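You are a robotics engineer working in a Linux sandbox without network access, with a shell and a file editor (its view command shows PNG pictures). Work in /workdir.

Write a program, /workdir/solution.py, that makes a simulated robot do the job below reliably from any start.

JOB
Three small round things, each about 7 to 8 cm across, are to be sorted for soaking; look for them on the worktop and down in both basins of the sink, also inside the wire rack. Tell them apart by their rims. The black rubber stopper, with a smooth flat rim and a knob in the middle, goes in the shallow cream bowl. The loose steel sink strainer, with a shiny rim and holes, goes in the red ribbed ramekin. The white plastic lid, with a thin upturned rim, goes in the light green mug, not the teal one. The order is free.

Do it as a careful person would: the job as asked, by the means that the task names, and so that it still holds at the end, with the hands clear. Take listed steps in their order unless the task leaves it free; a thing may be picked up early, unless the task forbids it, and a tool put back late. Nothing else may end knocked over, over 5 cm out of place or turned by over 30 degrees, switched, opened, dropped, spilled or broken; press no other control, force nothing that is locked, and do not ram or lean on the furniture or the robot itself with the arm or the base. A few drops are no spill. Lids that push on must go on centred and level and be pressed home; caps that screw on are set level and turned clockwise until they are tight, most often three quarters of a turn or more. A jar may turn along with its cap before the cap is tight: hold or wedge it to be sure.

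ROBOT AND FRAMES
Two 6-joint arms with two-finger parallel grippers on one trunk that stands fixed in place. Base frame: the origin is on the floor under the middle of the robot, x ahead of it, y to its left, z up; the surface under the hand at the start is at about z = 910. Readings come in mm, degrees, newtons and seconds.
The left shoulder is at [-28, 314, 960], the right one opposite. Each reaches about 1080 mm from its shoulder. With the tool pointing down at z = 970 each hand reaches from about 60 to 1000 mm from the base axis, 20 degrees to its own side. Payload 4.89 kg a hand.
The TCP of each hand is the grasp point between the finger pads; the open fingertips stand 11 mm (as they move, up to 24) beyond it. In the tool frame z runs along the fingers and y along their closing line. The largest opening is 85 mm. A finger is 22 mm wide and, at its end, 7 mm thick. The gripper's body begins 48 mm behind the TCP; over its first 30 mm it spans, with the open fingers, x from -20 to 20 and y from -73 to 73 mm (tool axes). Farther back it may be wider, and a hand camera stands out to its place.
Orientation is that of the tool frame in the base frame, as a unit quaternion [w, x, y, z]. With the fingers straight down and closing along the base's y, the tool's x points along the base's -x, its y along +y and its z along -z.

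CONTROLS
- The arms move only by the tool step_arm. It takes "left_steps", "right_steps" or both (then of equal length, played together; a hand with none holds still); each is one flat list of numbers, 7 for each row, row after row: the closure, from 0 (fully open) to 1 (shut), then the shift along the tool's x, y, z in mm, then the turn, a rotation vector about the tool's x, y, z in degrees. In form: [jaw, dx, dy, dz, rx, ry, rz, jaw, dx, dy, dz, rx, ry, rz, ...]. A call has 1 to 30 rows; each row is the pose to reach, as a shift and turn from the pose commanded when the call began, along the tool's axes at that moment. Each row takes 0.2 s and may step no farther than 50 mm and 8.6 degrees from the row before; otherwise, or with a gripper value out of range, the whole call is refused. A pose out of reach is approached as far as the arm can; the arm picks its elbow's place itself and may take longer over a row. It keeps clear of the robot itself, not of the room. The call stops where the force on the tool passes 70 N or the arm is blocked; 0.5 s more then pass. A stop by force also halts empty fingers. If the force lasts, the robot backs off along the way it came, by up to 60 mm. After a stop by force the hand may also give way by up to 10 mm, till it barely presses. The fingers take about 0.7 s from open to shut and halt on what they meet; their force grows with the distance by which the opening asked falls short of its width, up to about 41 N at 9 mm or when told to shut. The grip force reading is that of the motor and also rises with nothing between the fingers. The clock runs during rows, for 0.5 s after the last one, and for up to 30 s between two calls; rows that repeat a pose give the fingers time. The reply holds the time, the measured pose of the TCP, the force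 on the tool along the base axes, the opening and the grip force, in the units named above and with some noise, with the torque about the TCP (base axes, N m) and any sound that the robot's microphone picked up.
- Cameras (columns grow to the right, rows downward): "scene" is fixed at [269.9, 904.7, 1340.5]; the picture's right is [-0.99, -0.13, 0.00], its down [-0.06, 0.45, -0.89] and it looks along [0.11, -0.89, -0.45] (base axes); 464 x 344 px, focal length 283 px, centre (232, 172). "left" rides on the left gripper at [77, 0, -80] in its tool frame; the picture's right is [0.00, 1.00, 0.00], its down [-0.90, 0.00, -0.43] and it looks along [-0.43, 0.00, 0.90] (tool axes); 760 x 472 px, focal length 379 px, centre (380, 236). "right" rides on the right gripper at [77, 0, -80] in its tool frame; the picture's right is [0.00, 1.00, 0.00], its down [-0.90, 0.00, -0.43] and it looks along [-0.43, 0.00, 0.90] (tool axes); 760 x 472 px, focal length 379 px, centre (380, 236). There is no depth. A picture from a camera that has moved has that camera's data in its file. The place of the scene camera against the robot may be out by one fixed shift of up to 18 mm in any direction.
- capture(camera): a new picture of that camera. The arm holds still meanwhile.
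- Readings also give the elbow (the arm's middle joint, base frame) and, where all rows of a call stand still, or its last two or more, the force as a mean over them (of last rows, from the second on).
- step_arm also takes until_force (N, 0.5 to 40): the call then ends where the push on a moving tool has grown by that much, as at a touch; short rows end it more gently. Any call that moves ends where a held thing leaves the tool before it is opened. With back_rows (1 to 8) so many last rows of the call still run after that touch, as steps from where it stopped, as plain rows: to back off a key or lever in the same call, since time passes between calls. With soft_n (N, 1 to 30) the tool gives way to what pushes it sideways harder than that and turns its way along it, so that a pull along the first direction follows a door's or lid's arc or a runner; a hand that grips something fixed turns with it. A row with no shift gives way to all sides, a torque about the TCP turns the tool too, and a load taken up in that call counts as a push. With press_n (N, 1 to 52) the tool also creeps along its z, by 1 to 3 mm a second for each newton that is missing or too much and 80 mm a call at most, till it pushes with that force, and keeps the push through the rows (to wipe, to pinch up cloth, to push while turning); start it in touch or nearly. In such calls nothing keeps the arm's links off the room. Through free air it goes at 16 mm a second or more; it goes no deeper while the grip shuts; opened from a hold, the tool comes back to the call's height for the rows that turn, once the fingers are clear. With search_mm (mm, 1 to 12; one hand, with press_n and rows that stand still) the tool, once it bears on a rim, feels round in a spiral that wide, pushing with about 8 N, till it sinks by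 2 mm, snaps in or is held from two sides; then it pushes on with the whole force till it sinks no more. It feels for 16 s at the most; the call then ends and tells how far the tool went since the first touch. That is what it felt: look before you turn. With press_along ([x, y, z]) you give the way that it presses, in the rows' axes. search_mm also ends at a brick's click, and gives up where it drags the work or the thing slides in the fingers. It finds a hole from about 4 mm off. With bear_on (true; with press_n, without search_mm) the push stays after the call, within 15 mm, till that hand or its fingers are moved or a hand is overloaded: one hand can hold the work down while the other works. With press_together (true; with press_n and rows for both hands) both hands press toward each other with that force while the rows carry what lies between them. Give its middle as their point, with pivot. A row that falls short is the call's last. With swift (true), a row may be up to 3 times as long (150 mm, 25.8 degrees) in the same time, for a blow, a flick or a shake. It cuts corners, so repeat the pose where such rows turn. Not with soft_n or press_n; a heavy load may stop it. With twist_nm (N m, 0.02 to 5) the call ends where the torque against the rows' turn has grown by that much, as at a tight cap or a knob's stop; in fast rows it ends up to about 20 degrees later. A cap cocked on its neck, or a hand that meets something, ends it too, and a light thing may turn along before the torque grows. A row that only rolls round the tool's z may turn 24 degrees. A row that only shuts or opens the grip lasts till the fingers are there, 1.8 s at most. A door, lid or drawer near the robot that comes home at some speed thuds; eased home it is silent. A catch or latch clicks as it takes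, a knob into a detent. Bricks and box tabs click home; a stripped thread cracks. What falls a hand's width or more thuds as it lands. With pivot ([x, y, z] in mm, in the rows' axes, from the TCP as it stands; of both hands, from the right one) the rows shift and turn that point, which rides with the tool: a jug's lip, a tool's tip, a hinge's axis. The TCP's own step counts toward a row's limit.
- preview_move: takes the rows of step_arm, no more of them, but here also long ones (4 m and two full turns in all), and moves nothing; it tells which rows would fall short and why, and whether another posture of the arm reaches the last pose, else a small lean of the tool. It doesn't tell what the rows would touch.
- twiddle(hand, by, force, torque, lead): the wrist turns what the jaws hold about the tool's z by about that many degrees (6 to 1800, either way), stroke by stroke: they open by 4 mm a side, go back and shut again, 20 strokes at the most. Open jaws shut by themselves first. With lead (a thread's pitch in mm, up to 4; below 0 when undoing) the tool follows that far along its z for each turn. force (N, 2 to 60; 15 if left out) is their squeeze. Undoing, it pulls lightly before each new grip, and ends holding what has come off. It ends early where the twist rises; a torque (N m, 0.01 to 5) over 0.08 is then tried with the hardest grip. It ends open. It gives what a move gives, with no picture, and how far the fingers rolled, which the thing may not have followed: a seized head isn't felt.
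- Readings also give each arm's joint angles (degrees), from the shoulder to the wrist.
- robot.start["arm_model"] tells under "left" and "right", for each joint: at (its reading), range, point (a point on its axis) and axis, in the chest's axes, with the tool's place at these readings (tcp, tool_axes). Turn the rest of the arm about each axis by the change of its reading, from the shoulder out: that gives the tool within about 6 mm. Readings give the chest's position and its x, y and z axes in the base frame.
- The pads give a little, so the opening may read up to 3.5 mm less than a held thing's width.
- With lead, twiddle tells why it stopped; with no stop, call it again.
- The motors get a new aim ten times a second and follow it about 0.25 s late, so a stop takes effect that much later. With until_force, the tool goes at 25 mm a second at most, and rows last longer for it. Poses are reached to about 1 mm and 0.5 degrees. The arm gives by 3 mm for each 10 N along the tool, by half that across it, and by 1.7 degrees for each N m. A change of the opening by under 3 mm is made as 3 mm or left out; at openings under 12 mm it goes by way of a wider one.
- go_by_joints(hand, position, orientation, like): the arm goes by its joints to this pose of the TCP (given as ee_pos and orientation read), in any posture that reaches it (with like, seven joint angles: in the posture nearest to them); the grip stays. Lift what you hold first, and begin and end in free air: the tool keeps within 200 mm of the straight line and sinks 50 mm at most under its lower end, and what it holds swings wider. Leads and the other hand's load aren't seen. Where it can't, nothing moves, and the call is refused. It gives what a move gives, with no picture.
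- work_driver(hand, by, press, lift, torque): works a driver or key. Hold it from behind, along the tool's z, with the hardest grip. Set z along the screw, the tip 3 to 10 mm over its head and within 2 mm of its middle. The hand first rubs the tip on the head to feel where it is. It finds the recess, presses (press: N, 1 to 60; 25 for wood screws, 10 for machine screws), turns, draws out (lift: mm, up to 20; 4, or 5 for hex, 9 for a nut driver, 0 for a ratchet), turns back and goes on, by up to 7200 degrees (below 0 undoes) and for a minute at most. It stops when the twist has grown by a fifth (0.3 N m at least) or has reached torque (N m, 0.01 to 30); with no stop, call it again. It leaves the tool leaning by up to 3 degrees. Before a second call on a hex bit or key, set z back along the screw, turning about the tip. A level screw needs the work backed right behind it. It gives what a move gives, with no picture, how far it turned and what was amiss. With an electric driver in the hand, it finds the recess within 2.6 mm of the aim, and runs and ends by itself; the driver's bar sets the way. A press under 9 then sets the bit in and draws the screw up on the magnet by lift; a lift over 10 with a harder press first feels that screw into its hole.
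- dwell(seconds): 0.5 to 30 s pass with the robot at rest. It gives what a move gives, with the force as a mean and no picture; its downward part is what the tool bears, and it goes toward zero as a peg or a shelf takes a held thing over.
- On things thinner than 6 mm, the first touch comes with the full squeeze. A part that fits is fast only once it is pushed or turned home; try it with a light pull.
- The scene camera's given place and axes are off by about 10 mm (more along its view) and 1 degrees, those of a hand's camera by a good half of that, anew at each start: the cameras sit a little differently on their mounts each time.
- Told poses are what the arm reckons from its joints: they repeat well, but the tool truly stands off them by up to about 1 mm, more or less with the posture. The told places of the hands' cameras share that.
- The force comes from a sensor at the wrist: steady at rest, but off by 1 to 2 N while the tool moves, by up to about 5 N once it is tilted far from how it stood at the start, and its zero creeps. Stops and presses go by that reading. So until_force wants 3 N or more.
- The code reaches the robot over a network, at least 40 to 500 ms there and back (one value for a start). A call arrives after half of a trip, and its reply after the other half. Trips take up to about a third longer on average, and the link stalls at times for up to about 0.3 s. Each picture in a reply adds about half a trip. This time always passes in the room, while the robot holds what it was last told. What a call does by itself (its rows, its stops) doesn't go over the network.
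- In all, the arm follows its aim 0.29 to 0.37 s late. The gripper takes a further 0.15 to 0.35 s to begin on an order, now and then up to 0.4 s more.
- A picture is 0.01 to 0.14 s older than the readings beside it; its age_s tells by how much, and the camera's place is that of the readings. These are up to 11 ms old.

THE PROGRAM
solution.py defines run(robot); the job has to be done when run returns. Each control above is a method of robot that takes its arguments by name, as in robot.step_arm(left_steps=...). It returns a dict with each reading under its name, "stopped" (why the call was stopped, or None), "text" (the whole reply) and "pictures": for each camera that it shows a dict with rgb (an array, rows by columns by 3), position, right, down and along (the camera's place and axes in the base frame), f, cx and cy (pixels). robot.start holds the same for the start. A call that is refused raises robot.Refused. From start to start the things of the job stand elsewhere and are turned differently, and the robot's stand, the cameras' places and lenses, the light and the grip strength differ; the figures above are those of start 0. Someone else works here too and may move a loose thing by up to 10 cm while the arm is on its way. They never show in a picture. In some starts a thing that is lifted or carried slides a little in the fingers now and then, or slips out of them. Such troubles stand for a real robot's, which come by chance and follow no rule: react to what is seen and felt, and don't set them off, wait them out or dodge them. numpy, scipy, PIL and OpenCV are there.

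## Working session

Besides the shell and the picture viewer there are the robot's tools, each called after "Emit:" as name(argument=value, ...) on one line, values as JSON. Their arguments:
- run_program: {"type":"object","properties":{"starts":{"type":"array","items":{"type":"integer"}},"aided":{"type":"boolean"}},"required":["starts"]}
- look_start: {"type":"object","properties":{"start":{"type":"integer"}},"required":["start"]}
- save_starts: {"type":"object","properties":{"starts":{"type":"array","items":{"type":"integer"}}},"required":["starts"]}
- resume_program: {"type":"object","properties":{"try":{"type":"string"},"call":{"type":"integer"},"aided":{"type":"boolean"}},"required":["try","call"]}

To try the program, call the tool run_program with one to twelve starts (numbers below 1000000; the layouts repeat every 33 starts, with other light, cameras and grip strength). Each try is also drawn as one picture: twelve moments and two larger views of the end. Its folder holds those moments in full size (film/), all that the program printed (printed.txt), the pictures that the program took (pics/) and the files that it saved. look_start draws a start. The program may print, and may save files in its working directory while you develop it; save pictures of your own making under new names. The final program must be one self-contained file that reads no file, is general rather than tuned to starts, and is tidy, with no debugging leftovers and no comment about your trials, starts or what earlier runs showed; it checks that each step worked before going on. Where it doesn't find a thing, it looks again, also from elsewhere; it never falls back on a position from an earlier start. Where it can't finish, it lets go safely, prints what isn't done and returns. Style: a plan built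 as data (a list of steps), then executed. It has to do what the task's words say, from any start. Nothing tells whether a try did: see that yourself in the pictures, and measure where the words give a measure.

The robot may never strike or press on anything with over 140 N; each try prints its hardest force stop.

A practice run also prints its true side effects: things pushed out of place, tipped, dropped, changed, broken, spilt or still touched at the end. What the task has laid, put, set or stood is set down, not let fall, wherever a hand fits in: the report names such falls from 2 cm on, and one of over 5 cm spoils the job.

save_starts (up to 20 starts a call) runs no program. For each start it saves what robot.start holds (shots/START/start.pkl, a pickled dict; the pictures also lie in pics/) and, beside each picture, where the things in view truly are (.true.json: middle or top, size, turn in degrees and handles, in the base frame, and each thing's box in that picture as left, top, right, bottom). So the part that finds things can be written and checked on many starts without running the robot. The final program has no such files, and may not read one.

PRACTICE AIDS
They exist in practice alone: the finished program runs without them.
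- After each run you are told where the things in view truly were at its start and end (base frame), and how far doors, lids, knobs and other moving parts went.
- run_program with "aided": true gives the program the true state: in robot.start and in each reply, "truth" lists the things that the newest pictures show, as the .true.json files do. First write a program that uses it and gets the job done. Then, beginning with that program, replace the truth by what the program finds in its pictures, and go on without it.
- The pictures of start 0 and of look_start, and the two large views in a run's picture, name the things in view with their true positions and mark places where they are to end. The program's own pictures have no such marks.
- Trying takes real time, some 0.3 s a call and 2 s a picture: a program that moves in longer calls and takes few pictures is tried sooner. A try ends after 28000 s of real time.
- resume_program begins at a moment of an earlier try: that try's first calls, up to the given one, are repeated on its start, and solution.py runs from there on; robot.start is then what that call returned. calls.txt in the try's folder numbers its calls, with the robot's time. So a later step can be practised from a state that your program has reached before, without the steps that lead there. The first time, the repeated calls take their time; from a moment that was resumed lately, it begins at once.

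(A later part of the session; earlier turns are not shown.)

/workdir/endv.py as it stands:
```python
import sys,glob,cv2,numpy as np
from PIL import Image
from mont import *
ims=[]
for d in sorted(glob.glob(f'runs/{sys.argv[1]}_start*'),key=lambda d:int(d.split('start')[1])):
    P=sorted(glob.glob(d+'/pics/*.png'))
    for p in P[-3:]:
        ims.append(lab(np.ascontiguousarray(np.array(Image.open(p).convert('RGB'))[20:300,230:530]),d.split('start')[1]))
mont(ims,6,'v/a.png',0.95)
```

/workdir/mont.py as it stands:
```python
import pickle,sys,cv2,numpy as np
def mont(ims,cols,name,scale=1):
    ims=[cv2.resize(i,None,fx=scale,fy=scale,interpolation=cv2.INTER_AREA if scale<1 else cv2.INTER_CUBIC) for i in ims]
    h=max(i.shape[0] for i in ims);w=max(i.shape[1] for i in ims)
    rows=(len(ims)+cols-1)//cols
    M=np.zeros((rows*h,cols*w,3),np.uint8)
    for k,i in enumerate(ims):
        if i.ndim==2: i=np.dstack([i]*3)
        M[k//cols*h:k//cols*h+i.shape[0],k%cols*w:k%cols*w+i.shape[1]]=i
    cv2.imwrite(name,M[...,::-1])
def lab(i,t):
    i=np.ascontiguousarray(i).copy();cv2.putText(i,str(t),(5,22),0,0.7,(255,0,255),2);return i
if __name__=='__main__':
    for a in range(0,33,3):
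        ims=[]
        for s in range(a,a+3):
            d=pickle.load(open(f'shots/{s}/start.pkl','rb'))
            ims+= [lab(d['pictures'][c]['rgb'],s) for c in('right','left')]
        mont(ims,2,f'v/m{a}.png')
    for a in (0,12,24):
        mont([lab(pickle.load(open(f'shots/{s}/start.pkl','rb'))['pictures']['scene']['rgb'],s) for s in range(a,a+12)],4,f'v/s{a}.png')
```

View /workdir/v/a.png

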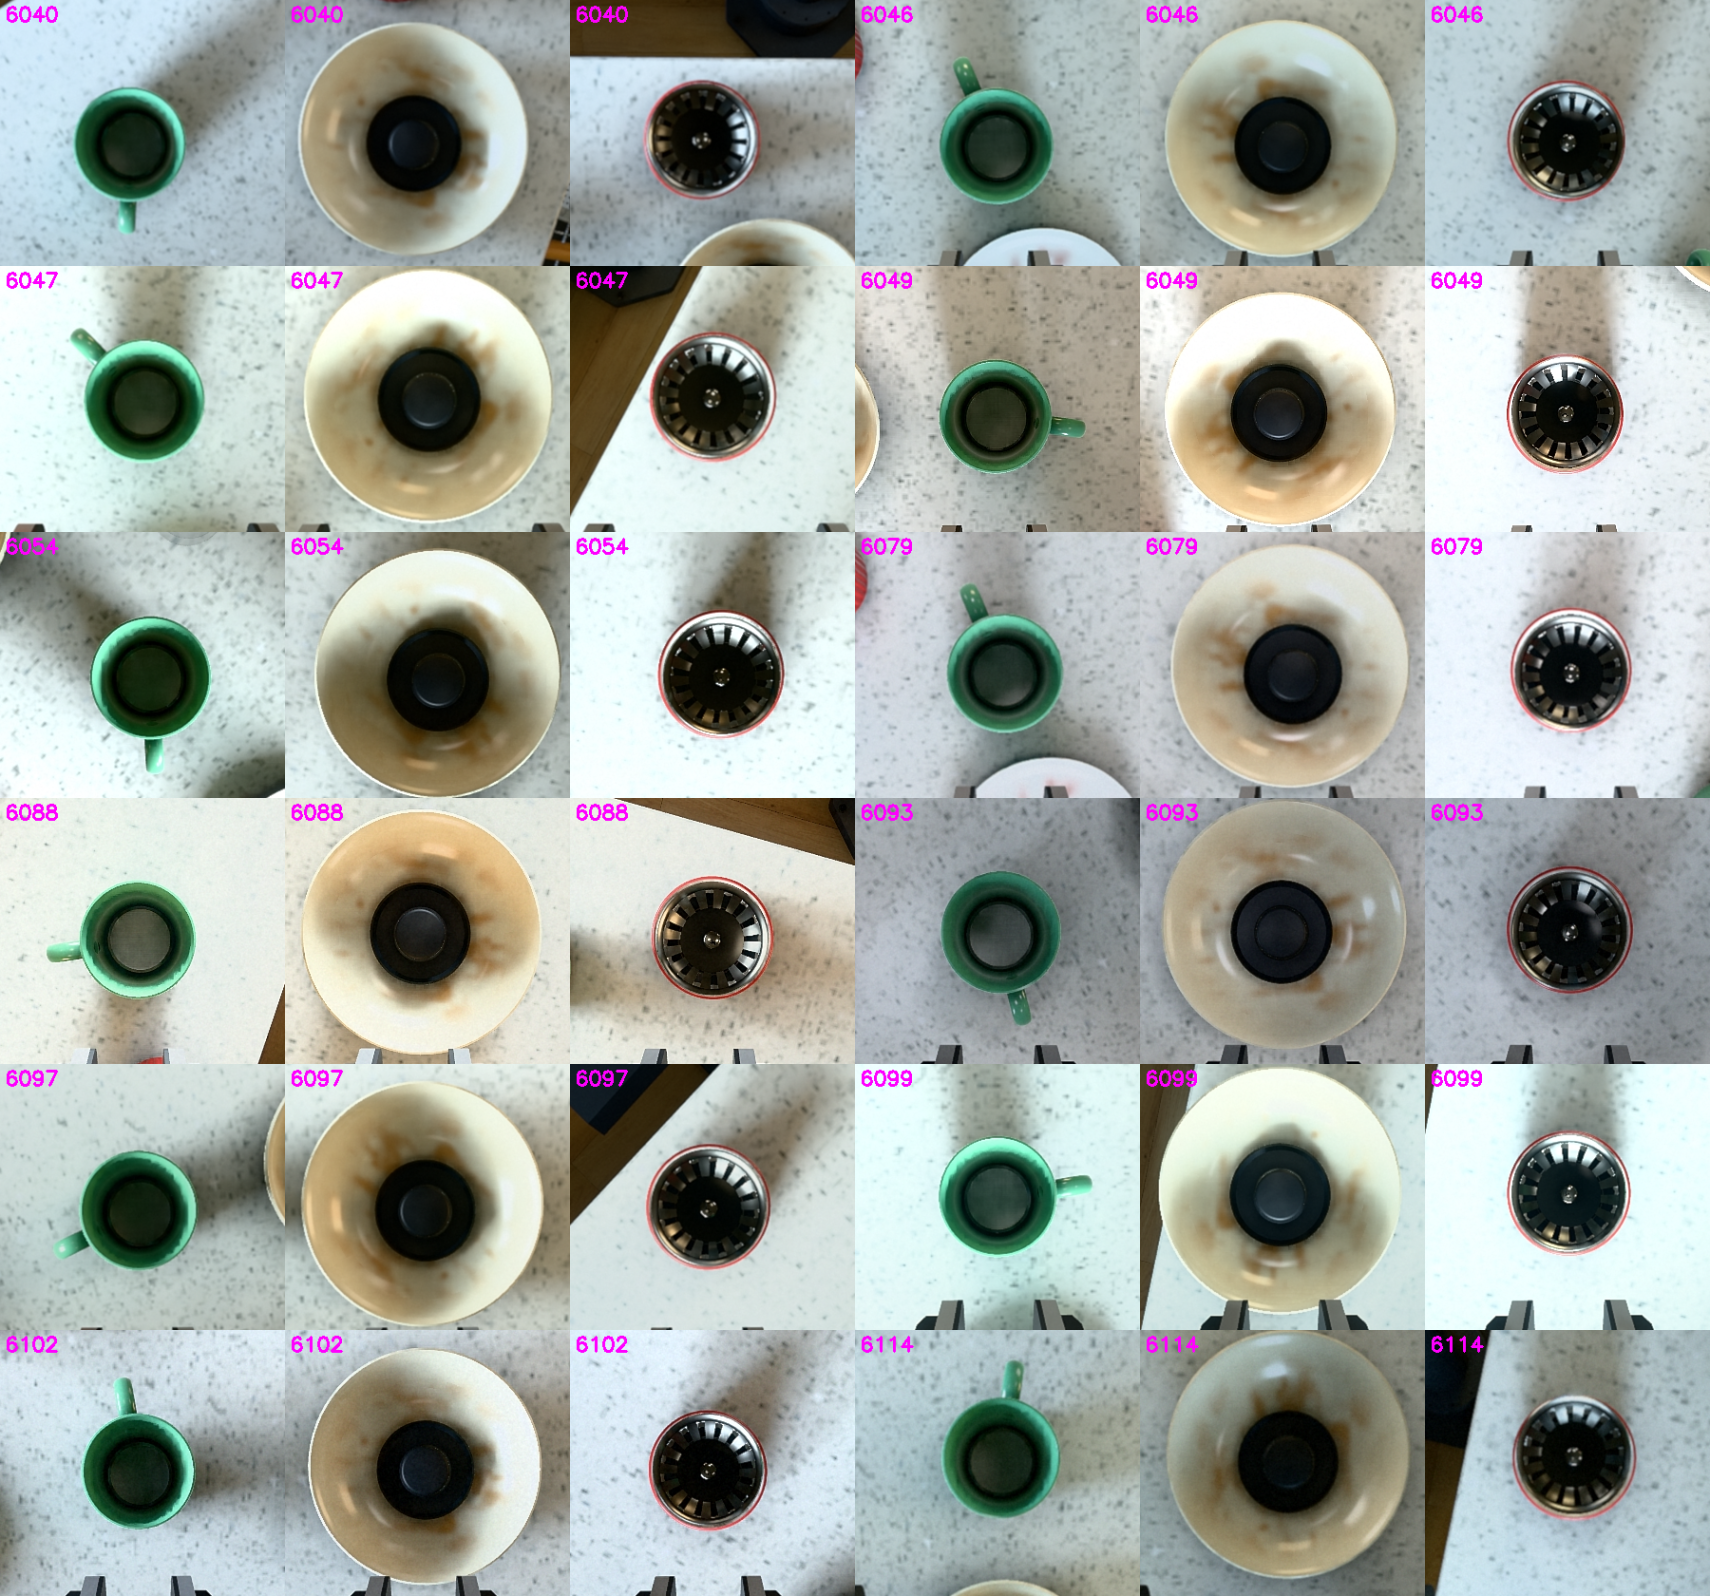

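Emit:
run_program(starts=[7000,7001,7002,7003,7004,7005,7006,7007,7008,7009,7010,7011])

```text
start 7000: the program ran to its end; ended at 437 s after 123 calls; force stops 0; side effects: none; picture: runs/041_start7000/film.png
truly, at the start (base frame, mm): sink stopper middle [907.0, 462.0, 650.0], turned -156.0 degrees; cream bowl middle [798.0, -459.0, 932.0], turned -76.0 degrees; sink strainer middle [837.0, -77.0, 671.0], turned -90.0 degrees; ramekin middle [524.0, -696.0, 933.0], turned -152.0 degrees; plastic lid middle [491.0, -425.0, 915.0], turned -58.0 degrees; green mug middle [715.0, -711.0, 955.0], turned 151.0 degrees
truly, at the end (base frame, mm): sink stopper middle [799.0, -459.0, 929.0], turned 80.0 degrees; cream bowl middle [798.0, -459.0, 932.0], turned -76.0 degrees; sink strainer middle [525.0, -696.0, 951.0], turned -120.0 degrees; ramekin middle [524.0, -696.0, 933.0], turned -152.0 degrees; green mug middle [715.0, -711.0, 955.0], turned 151.0 degrees
truly, parts that move: dishwasher program dial turns from 0 (shut) to 240 (open) degrees: 0 at the start, 0 to 0 on the way, 0 at the end; tap lever turns from 0 (shut) to 30 (open) degrees: -0 at the start, -0 to -0 on the way, -0 at the end; tap spout turns from 0 (shut) to 60 (open) degrees: 0 at the start, 0 to 0 on the way, 0 at the end; soap pump slides from 0 (shut) to 13 (open) mm: -0 at the start, -0 to -0 on the way, -0 at the end; grinding plate turns from 0 (shut) to 360 (open) degrees: 0 at the start, 0 to 0 on the way, 0 at the end
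the fingers missed the sink stopper
the plastic lid is in the light green mug
the sink stopper is in the cream bowl
the sink strainer is in the red ramekin

start 7001: the program ran to its end; ended at 407 s after 113 calls; force stops 0; side effects: none; picture: runs/041_start7001/film.png
truly, at the start (base frame, mm): sink stopper middle [801.0, 409.0, 650.0], turned 60.0 degrees; cream bowl middle [739.0, -351.0, 932.0], turned -57.0 degrees; sink strainer middle [787.0, -77.0, 671.0], turned -90.0 degrees; ramekin middle [581.0, -691.0, 933.0], turned -63.0 degrees; plastic lid middle [490.0, -401.0, 915.0], turned -72.0 degrees; green mug middle [718.0, -714.0, 955.0], turned 104.0 degrees
truly, at the end (base frame, mm): sink stopper middle [739.0, -350.0, 929.0], turned 0.0 degrees; cream bowl middle [739.0, -351.0, 932.0], turned -57.0 degrees; sink strainer middle [580.0, -692.0, 951.0], turned -136.0 degrees; ramekin middle [581.0, -691.0, 933.0], turned -63.0 degrees; green mug middle [718.0, -714.0, 955.0], turned 104.0 degrees
truly, parts that move: tap lever turns from 0 (shut) to 30 (open) degrees: -0 at the start, -0 to -0 on the way, -0 at the end; temperature collar turns from 0 (shut) to 90 (open) degrees: -0 at the start, -0 to -0 on the way, -0 at the end; tap spout turns from 0 (shut) to 60 (open) degrees: 0 at the start, 0 to 0 on the way, 0 at the end; soap pump slides from 0 (shut) to 13 (open) mm: -0 at the start, -0 to -0 on the way, -0 at the end; grinding plate turns from 0 (shut) to 360 (open) degrees: 0 at the start, 0 to 0 on the way, 0 at the end; disposer button slides from 0 (shut) to 5 (open) mm: -0 at the start, -0 to -0 on the way, -0 at the end
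the plastic lid is in the light green mug
the sink stopper is in the cream bowl
the sink strainer is in the red ramekin

start 7002: the program ran to its end; ended at 459 s after 126 calls; force stops 0; side effects: none; picture: runs/041_start7002/film.png
truly, at the start (base frame, mm): sink stopper middle [958.0, 345.0, 650.0], turned 155.0 degrees; cream bowl middle [795.0, -487.0, 932.0], turned -10.0 degrees; sink strainer middle [837.0, -27.0, 671.0], turned -90.0 degrees; ramekin middle [568.0, -461.0, 933.0], turned -22.0 degrees; plastic lid middle [718.0, -174.0, 915.0], turned -170.0 degrees; green mug middle [880.0, -651.0, 955.0], turned -4.0 degrees
truly, at the end (base frame, mm): sink stopper middle [796.0, -487.0, 929.0], turned 102.0 degrees; cream bowl middle [795.0, -487.0, 932.0], turned -10.0 degrees; sink strainer middle [569.0, -461.0, 951.0], turned -59.0 degrees; ramekin middle [568.0, -462.0, 933.0], turned -22.0 degrees; green mug middle [880.0, -651.0, 955.0], turned -4.0 degrees
truly, parts that move: dishwasher program dial turns from 0 (shut) to 240 (open) degrees: 0 at the start, 0 to 0 on the way, 0 at the end; tap lever turns from 0 (shut) to 30 (open) degrees: -0 at the start, -0 to -0 on the way, -0 at the end; temperature collar turns from 0 (shut) to 90 (open) degrees: -0 at the start, -0 to -0 on the way, -0 at the end; tap spout turns from 0 (shut) to 60 (open) degrees: 0 at the start, 0 to 0 on the way, 0 at the end; soap pump slides from 0 (shut) to 13 (open) mm: -0 at the start, -0 to -0 on the way, -0 at the end; grinding plate turns from 0 (shut) to 360 (open) degrees: 0 at the start, 0 to 0 on the way, 0 at the end
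the plastic lid slipped out of the fingers
the fingers missed the sink stopper
the plastic lid is in the light green mug
the sink stopper is in the cream bowl
the sink strainer is in the red ramekin

start 7003: the program ran to its end; ended at 357 s after 101 calls; force stops 0; side effects: none; picture: runs/041_start7003/film.png
truly, at the start (base frame, mm): sink stopper middle [850.0, 426.0, 650.0], turned 153.0 degrees; cream bowl middle [780.0, -251.0, 932.0], turned 18.0 degrees; sink strainer middle [788.0, 23.0, 671.0], turned -90.0 degrees; ramekin middle [584.0, -531.0, 933.0], turned -64.0 degrees; plastic lid middle [498.0, -91.0, 915.0], turned 176.0 degrees; green mug middle [748.0, -605.0, 955.0], turned 114.0 degrees
truly, at the end (base frame, mm): sink stopper middle [781.0, -252.0, 929.0], turned 119.0 degrees; cream bowl middle [780.0, -251.0, 932.0], turned 18.0 degrees; sink strainer middle [584.0, -531.0, 951.0], turned -50.0 degrees; ramekin middle [584.0, -531.0, 933.0], turned -63.0 degrees; green mug middle [748.0, -605.0, 955.0], turned 114.0 degrees
truly, parts that move: tap lever turns from 0 (shut) to 30 (open) degrees: -0 at the start, -0 to -0 on the way, -0 at the end; temperature collar turns from 0 (shut) to 90 (open) degrees: -0 at the start, -0 to -0 on the way, -0 at the end; tap spout turns from 0 (shut) to 60 (open) degrees: 0 at the start, 0 to 0 on the way, 0 at the end; grinding plate turns from 0 (shut) to 360 (open) degrees: 0 at the start, 0 to 0 on the way, 0 at the end; right sink cupboard door turns from 0 (shut) to 108 (open) degrees: 0 at the start, 0 to 0 on the way, 0 at the end
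the plastic lid is in the light green mug
the sink stopper is in the cream bowl
the sink strainer is in the red ramekin

start 7004: the program ran to its end; ended at 898 s after 250 calls; force stops 0; side effects: jar lid was dropped, not set down; picture: runs/041_start7004/film.png
truly, at the start (base frame, mm): sink stopper middle [897.0, 542.0, 650.0], turned -106.0 degrees; cream bowl middle [817.0, -259.0, 932.0], turned -109.0 degrees; sink strainer middle [838.0, 23.0, 671.0], turned -90.0 degrees; ramekin middle [509.0, -339.0, 933.0], turned -86.0 degrees; plastic lid middle [649.0, -116.0, 915.0], turned -68.0 degrees; green mug middle [729.0, -554.0, 955.0], turned 150.0 degrees
truly, at the end (base frame, mm): sink stopper middle [817.0, -260.0, 929.0], turned 167.0 degrees; cream bowl middle [817.0, -259.0, 932.0], turned -109.0 degrees; sink strainer middle [508.0, -338.0, 951.0], turned -104.0 degrees; ramekin middle [509.0, -339.0, 933.0], turned -86.0 degrees; plastic lid middle [669.0, 47.0, 696.0], turned -171.0 degrees; green mug middle [729.0, -554.0, 955.0], turned 150.0 degrees
truly, parts that move: dishwasher program dial turns from 0 (shut) to 240 (open) degrees: 0 at the start, 0 to 0 on the way, 0 at the end; tap lever turns from 0 (shut) to 30 (open) degrees: -0 at the start, -0 to -0 on the way, -0 at the end; temperature collar turns from 0 (shut) to 90 (open) degrees: -0 at the start, -0 to -0 on the way, -0 at the end; tap spout turns from 0 (shut) to 60 (open) degrees: 0 at the start, 0 to 0 on the way, 0 at the end; soap pump slides from 0 (shut) to 13 (open) mm: -0 at the start, -0 to -0 on the way, -0 at the end; right sink cupboard door turns from 0 (shut) to 108 (open) degrees: 0 at the start, 0 to 0 on the way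, 0 at the end; disposer button slides from 0 (shut) to 5 (open) mm: -0 at the start, -0 to -0 on the way, -0 at the end; grinding plate turns from 0 (shut) to 360 (open) degrees: 0 at the start, 0 to 0 on the way, 0 at the end
the plastic lid slipped out of the fingers
the right camera cannot get a view of that place
sort: the plastic lid is nowhere to be seen
the plastic lid is NOT in the light green mug
the sink stopper is in the cream bowl
the sink strainer is in the red ramekin

start 7005: the program ran to its end; ended at 324 s after 94 calls; force stops 0; side effects: none; picture: runs/041_start7005/film.png
truly, at the start (base frame, mm): sink stopper middle [755.0, 848.0, 650.0], turned 104.0 degrees; cream bowl middle [819.0, -64.0, 932.0], turned -87.0 degrees; sink strainer middle [738.0, 273.0, 671.0], turned -90.0 degrees; ramekin middle [442.0, -199.0, 933.0], turned -162.0 degrees; plastic lid middle [382.0, 322.0, 915.0], turned 127.0 degrees; green mug middle [606.0, -64.0, 955.0], turned 171.0 degrees
truly, at the end (base frame, mm): cream bowl middle [819.0, -64.0, 932.0], turned -87.0 degrees; sink strainer middle [444.0, -197.0, 950.0], turned -135.0 degrees; ramekin middle [442.0, -199.0, 933.0], turned -162.0 degrees; green mug middle [606.0, -64.0, 955.0], turned 171.0 degrees
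truly, parts that move: tap lever turns from 0 (shut) to 30 (open) degrees: -0 at the start, -0 to -0 on the way, -0 at the end; temperature collar turns from 0 (shut) to 90 (open) degrees: -0 at the start, -0 to -0 on the way, -0 at the end; tap spout turns from 0 (shut) to 60 (open) degrees: 0 at the start, 0 to 0 on the way, 0 at the end; soap pump slides from 0 (shut) to 13 (open) mm: -0 at the start, -0 to -0 on the way, -0 at the end; grinding plate turns from 0 (shut) to 360 (open) degrees: 0 at the start, 0 to 0 on the way, 0 at the end; disposer button slides from 0 (shut) to 5 (open) mm: -0 at the start, -0 to -0 on the way, -0 at the end
the plastic lid is in the light green mug
the sink stopper is in the cream bowl
the sink strainer is in the red ramekin

start 7006: the program ran to its end; ended at 382 s after 104 calls; force stops 0; side effects: none; picture: runs/041_start7006/film.png
truly, at the start (base frame, mm): sink stopper middle [703.0, 441.0, 650.0], turned 128.0 degrees; cream bowl middle [653.0, -298.0, 932.0], turned 45.0 degrees; sink strainer middle [787.0, -27.0, 671.0], turned -90.0 degrees; ramekin middle [559.0, -499.0, 933.0], turned 120.0 degrees; plastic lid middle [444.0, -96.0, 915.0], turned 57.0 degrees; green mug middle [865.0, -297.0, 955.0], turned -8.0 degrees
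truly, at the end (base frame, mm): sink stopper middle [651.0, -296.0, 929.0], turned -34.0 degrees; cream bowl middle [653.0, -298.0, 932.0], turned 45.0 degrees; sink strainer middle [559.0, -499.0, 951.0], turned -135.0 degrees; ramekin middle [559.0, -499.0, 933.0], turned 120.0 degrees; green mug middle [865.0, -297.0, 955.0], turned -8.0 degrees
truly, parts that move: tap lever turns from 0 (shut) to 30 (open) degrees: -0 at the start, -0 to -0 on the way, -0 at the end; tap spout turns from 0 (shut) to 60 (open) degrees: 0 at the start, 0 to 0 on the way, 0 at the end; soap pump slides from 0 (shut) to 13 (open) mm: -0 at the start, -0 to -0 on the way, -0 at the end; disposer button slides from 0 (shut) to 5 (open) mm: -0 at the start, -0 to -0 on the way, -0 at the end; grinding plate turns from 0 (shut) to 360 (open) degrees: 0 at the start, 0 to 0 on the way, 0 at the end
the plastic lid is in the light green mug
the sink stopper is in the cream bowl
the sink strainer is in the red ramekin

start 7007: the program ran to its end; ended at 348 s after 102 calls; force stops 0; side effects: none; picture: runs/041_start7007/film.png
truly, at the start (base frame, mm): sink stopper middle [859.0, 467.0, 650.0], turned 111.0 degrees; cream bowl middle [803.0, -391.0, 932.0], turned 14.0 degrees; sink strainer middle [837.0, -27.0, 671.0], turned -90.0 degrees; ramekin middle [571.0, -407.0, 933.0], turned 30.0 degrees; plastic lid middle [704.0, -172.0, 915.0], turned -176.0 degrees; green mug middle [733.0, -613.0, 955.0], turned 43.0 degrees
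truly, at the end (base frame, mm): sink stopper middle [803.0, -392.0, 929.0], turned 32.0 degrees; cream bowl middle [803.0, -391.0, 932.0], turned 14.0 degrees; sink strainer middle [572.0, -407.0, 951.0], turned -46.0 degrees; ramekin middle [571.0, -407.0, 933.0], turned 30.0 degrees; green mug middle [733.0, -613.0, 955.0], turned 43.0 degrees
truly, parts that move: dishwasher program dial turns from 0 (shut) to 240 (open) degrees: 0 at the start, 0 to 0 on the way, 0 at the end; tap lever turns from 0 (shut) to 30 (open) degrees: -0 at the start, -0 to -0 on the way, -0 at the end; temperature collar turns from 0 (shut) to 90 (open) degrees: -0 at the start, -0 to -0 on the way, -0 at the end; tap spout turns from 0 (shut) to 60 (open) degrees: 0 at the start, 0 to 0 on the way, 0 at the end; soap pump slides from 0 (shut) to 13 (open) mm: -0 at the start, -0 to -0 on the way, -0 at the end; grinding plate turns from 0 (shut) to 360 (open) degrees: 0 at the start, 0 to 0 on the way, 0 at the end
the plastic lid is in the light green mug
the sink stopper is in the cream bowl
the sink strainer is in the red ramekin

start 7008: the program ran to its end; ended at 327 s after 92 calls; force stops 0; side effects: none; picture: runs/041_start7008/film.png
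truly, at the start (base frame, mm): sink stopper middle [578.0, 435.0, 650.0], turned 67.0 degrees; cream bowl middle [486.0, -170.0, 932.0], turned -90.0 degrees; sink strainer middle [637.0, 73.0, 671.0], turned -90.0 degrees; ramekin middle [331.0, -394.0, 933.0], turned 28.0 degrees; plastic lid middle [307.0, -171.0, 915.0], turned 44.0 degrees; green mug middle [606.0, -396.0, 955.0], turned -146.0 degrees; juice glass middle [800.0, -410.0, 956.0], turned -90.0 degrees
truly, at the end (base frame, mm): sink stopper middle [487.0, -169.0, 929.0], turned 3.0 degrees; cream bowl middle [486.0, -170.0, 932.0], turned -90.0 degrees; sink strainer middle [338.0, -393.0, 950.0], turned -137.0 degrees; ramekin middle [334.0, -395.0, 933.0], turned 29.0 degrees; plastic lid middle [623.0, -385.0, 922.0], turned 10.0 degrees; green mug middle [606.0, -396.0, 955.0], turned -146.0 degrees
truly, parts that move: disposer button slides from 0 (shut) to 5 (open) mm: -0 at the start, -0 to -0 on the way, -0 at the end; tap lever turns from 0 (shut) to 30 (open) degrees: -0 at the start, -0 to -0 on the way, -0 at the end; temperature collar turns from 0 (shut) to 90 (open) degrees: -0 at the start, -0 to -0 on the way, -0 at the end; tap spout turns from 0 (shut) to 60 (open) degrees: 0 at the start, 0 to 0 on the way, 0 at the end; grinding plate turns from 0 (shut) to 360 (open) degrees: 0 at the start, 0 to 0 on the way, 0 at the end
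the plastic lid is in the light green mug
the sink stopper is in the cream bowl
the sink strainer is in the red ramekin

start 7009: the program ran to its end; ended at 415 s after 108 calls; force stops 0; side effects: none; picture: runs/041_start7009/film.png
truly, at the start (base frame, mm): sink stopper middle [313.0, 952.0, 650.0], turned -147.0 degrees; cream bowl middle [747.0, 158.0, 932.0], turned -128.0 degrees; sink strainer middle [647.0, 608.0, 671.0], turned -45.0 degrees; ramekin middle [1001.0, -24.0, 933.0], turned 1.0 degrees; plastic lid middle [862.0, 49.0, 915.0], turned -142.0 degrees; green mug middle [1045.0, 210.0, 955.0], turned -53.0 degrees; tap spout middle [525.0, 932.0, 1233.0], turned to 0.0 degrees (shut 0.0, open 60.0)
truly, at the end (base frame, mm): sink stopper middle [746.0, 162.0, 929.0], turned 121.0 degrees; cream bowl middle [747.0, 158.0, 932.0], turned -128.0 degrees; sink strainer middle [1003.0, -24.0, 951.0], turned -104.0 degrees; ramekin middle [1001.0, -23.0, 933.0], turned 1.0 degrees; green mug middle [1045.0, 210.0, 955.0], turned -53.0 degrees
truly, parts that move: tap spout turns from 0 (shut) to 60 (open) degrees: 0 at the start, 0 to 0 on the way, 0 at the end; dishwasher program dial turns from 0 (shut) to 240 (open) degrees: 0 at the start, 0 to 0 on the way, 0 at the end; tap lever turns from 0 (shut) to 30 (open) degrees: -0 at the start, -0 to -0 on the way, -0 at the end; temperature collar turns from 0 (shut) to 90 (open) degrees: -0 at the start, -0 to -0 on the way, -0 at the end; soap pump slides from 0 (shut) to 13 (open) mm: -0 at the start, -0 to -0 on the way, -0 at the end; grinding plate turns from 0 (shut) to 360 (open) degrees: 0 at the start, 0 to 0 on the way, 0 at the end; left sink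 cupboard door turns from 0 (shut) to 108 (open) degrees: 0 at the start, 0 to 0 on the way, 0 at the end; right sink cupboard door turns from 0 (shut) to 108 (open) degrees: 0 at the start, 0 to 0 on the way, 0 at the end
the plastic lid is in the light green mug
the sink stopper is in the cream bowl
the sink strainer is in the red ramekin

start 7010: the program ran to its end; ended at 394 s after 117 calls; force stops 0; side effects: none; picture: runs/041_start7010/film.png
truly, at the start (base frame, mm): sink stopper middle [829.0, 388.0, 650.0], turned 31.0 degrees; cream bowl middle [800.0, -271.0, 932.0], turned -90.0 degrees; sink strainer middle [887.0, -77.0, 671.0], turned -90.0 degrees; ramekin middle [552.0, -517.0, 933.0], turned -178.0 degrees; plastic lid middle [557.0, -234.0, 915.0], turned 105.0 degrees; green mug middle [994.0, -398.0, 955.0], turned -25.0 degrees
truly, at the end (base frame, mm): sink stopper middle [805.0, -274.0, 929.0], turned -134.0 degrees; cream bowl middle [800.0, -271.0, 932.0], turned -90.0 degrees; sink strainer middle [552.0, -520.0, 950.0], turned -135.0 degrees; ramekin middle [552.0, -517.0, 933.0], turned -178.0 degrees; green mug middle [993.0, -398.0, 955.0], turned -25.0 degrees
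truly, parts that move: tap lever turns from 0 (shut) to 30 (open) degrees: -0 at the start, -0 to -0 on the way, -0 at the end; tap spout turns from 0 (shut) to 60 (open) degrees: 0 at the start, 0 to 0 on the way, 0 at the end; soap pump slides from 0 (shut) to 13 (open) mm: -0 at the start, -0 to -0 on the way, -0 at the end; disposer button slides from 0 (shut) to 5 (open) mm: -0 at the start, -0 to -0 on the way, -0 at the end; grinding plate turns from 0 (shut) to 360 (open) degrees: 0 at the start, 0 to 0 on the way, 0 at the end
the fingers missed the plastic lid
the plastic lid is in the light green mug
the sink stopper is in the cream bowl
the sink strainer is in the red ramekin

start 7011: the program ran to its end; ended at 393 s after 112 calls; force stops 0; side effects: none; picture: runs/041_start7011/film.png
truly, at the start (base frame, mm): sink stopper middle [776.0, 430.0, 650.0], turned 92.0 degrees; cream bowl middle [825.0, -358.0, 932.0], turned 147.0 degrees; sink strainer middle [837.0, -27.0, 671.0], turned -90.0 degrees; ramekin middle [631.0, -560.0, 933.0], turned 77.0 degrees; plastic lid middle [573.0, -228.0, 915.0], turned -128.0 degrees; green mug middle [855.0, -609.0, 955.0], turned -131.0 degrees
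truly, at the end (base frame, mm): sink stopper middle [825.0, -359.0, 929.0], turned -28.0 degrees; cream bowl middle [825.0, -358.0, 932.0], turned 147.0 degrees; sink strainer middle [633.0, -562.0, 951.0], turned -120.0 degrees; ramekin middle [631.0, -560.0, 933.0], turned 77.0 degrees; green mug middle [855.0, -609.0, 955.0], turned -131.0 degrees
truly, parts that move: dishwasher program dial turns from 0 (shut) to 240 (open) degrees: 0 at the start, 0 to 0 on the way, 0 at the end; temperature collar turns from 0 (shut) to 90 (open) degrees: -0 at the start, -0 to -0 on the way, -0 at the end; tap spout turns from 0 (shut) to 60 (open) degrees: 0 at the start, 0 to 0 on the way, 0 at the end; grinding plate turns from 0 (shut) to 360 (open) degrees: 0 at the start, 0 to 0 on the way, 0 at the end; left sink cupboard door turns from 0 (shut) to 108 (open) degrees: 0 at the start, 0 to 0 on the way, 0 at the end; disposer button slides from 0 (shut) to 5 (open) mm: -0 at the start, -0 to -0 on the way, -0 at the end; right sink cupboard door turns from 0 (shut) to 108 (open) degrees: 0 at the start, 0 to 0 on the way, 0 at the end
the plastic lid is in the light green mug
the sink stopper is in the cream bowl
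the sink strainer is in the red ramekin
```

```bash
cd /workdir && python3 endv.py 041; cat runs/041_start7004/calls.txt | sed -n 20,70p | cut -c1-220; ls runs/041_start7004/pics | head -80
```

```text
20 63.8 s step_arm
21 63.9 s capture
22 70.7 s step_arm
23 73.1 s step_arm
24 73.2 s capture
25 76.7 s step_arm
26 76.8 s capture
27 83.7 s step_arm
28 87.8 s step_arm
29 88.0 s capture
30 92.8 s step_arm
31 93.0 s capture
32 98.5 s step_arm
33 98.7 s capture
34 134.5 s step_arm
35 136.2 s step_arm
36 143.0 s step_arm
37 143.1 s capture
38 148.6 s step_arm
39 150.5 s step_arm
40 153.1 s step_arm
41 156.0 s step_arm
42 156.2 s capture
43 159.5 s step_arm
44 159.7 s capture
45 165.7 s step_arm
46 165.9 s capture
47 168.2 s step_arm
48 168.4 s capture
49 170.6 s step_arm
50 170.7 s capture
51 174.9 s step_arm
52 175.1 s capture
53 178.7 s step_arm
54 178.8 s capture
55 186.8 s step_arm
56 193.6 s step_arm
57 195.3 s step_arm
58 195.4 s capture
59 202.7 s step_arm
60 204.5 s step_arm
61 209.5 s step_arm
62 209.6 s capture
63 215.9 s step_arm
64 222.1 s step_arm
65 222.3 s capture
66 229.6 s step_arm
67 236.0 s step_arm
68 236.2 s capture
69 243.9 s step_arm
70 250.7 s step_arm
000_left.json
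000_left.png
000_right.json
000_right.png
000_scene.json
000_scene.png
004_right.json
004_right.png
007_right.json
007_right.png
009_right.json
009_right.png
012_right.json
012_right.png
017_left.json
017_left.png
019_left.json
019_left.png
022_left.json
022_left.png
025_left.json
025_left.png
029_left.json
029_left.png
033_left.json
033_left.png
036_left.json
036_left.png
040_left.json
040_left.png
043_left.json
043_left.png
046_left.json
046_left.png
052_right.json
052_right.png
058_right.json
058_right.png
061_right.json
061_right.png
063_right.json
063_right.png
066_right.json
066_right.png
068_right.json
068_right.png
070_right.json
070_right.png
073_right.json
073_right.png
078_left.json
078_left.png
083_right.json
083_right.png
087_left.json
087_left.png
091_right.json
091_right.png
096_left.json
096_left.png
099_left.json
099_left.png
101_left.json
101_left.png
105_right.json
105_right.png
110_left.json
110_left.png
115_right.json
115_right.png
118_left.json
118_left.png
120_left.json
120_left.png
123_left.json
123_left.png
127_right.json
127_right.png
131_left.json
131_left.png
```

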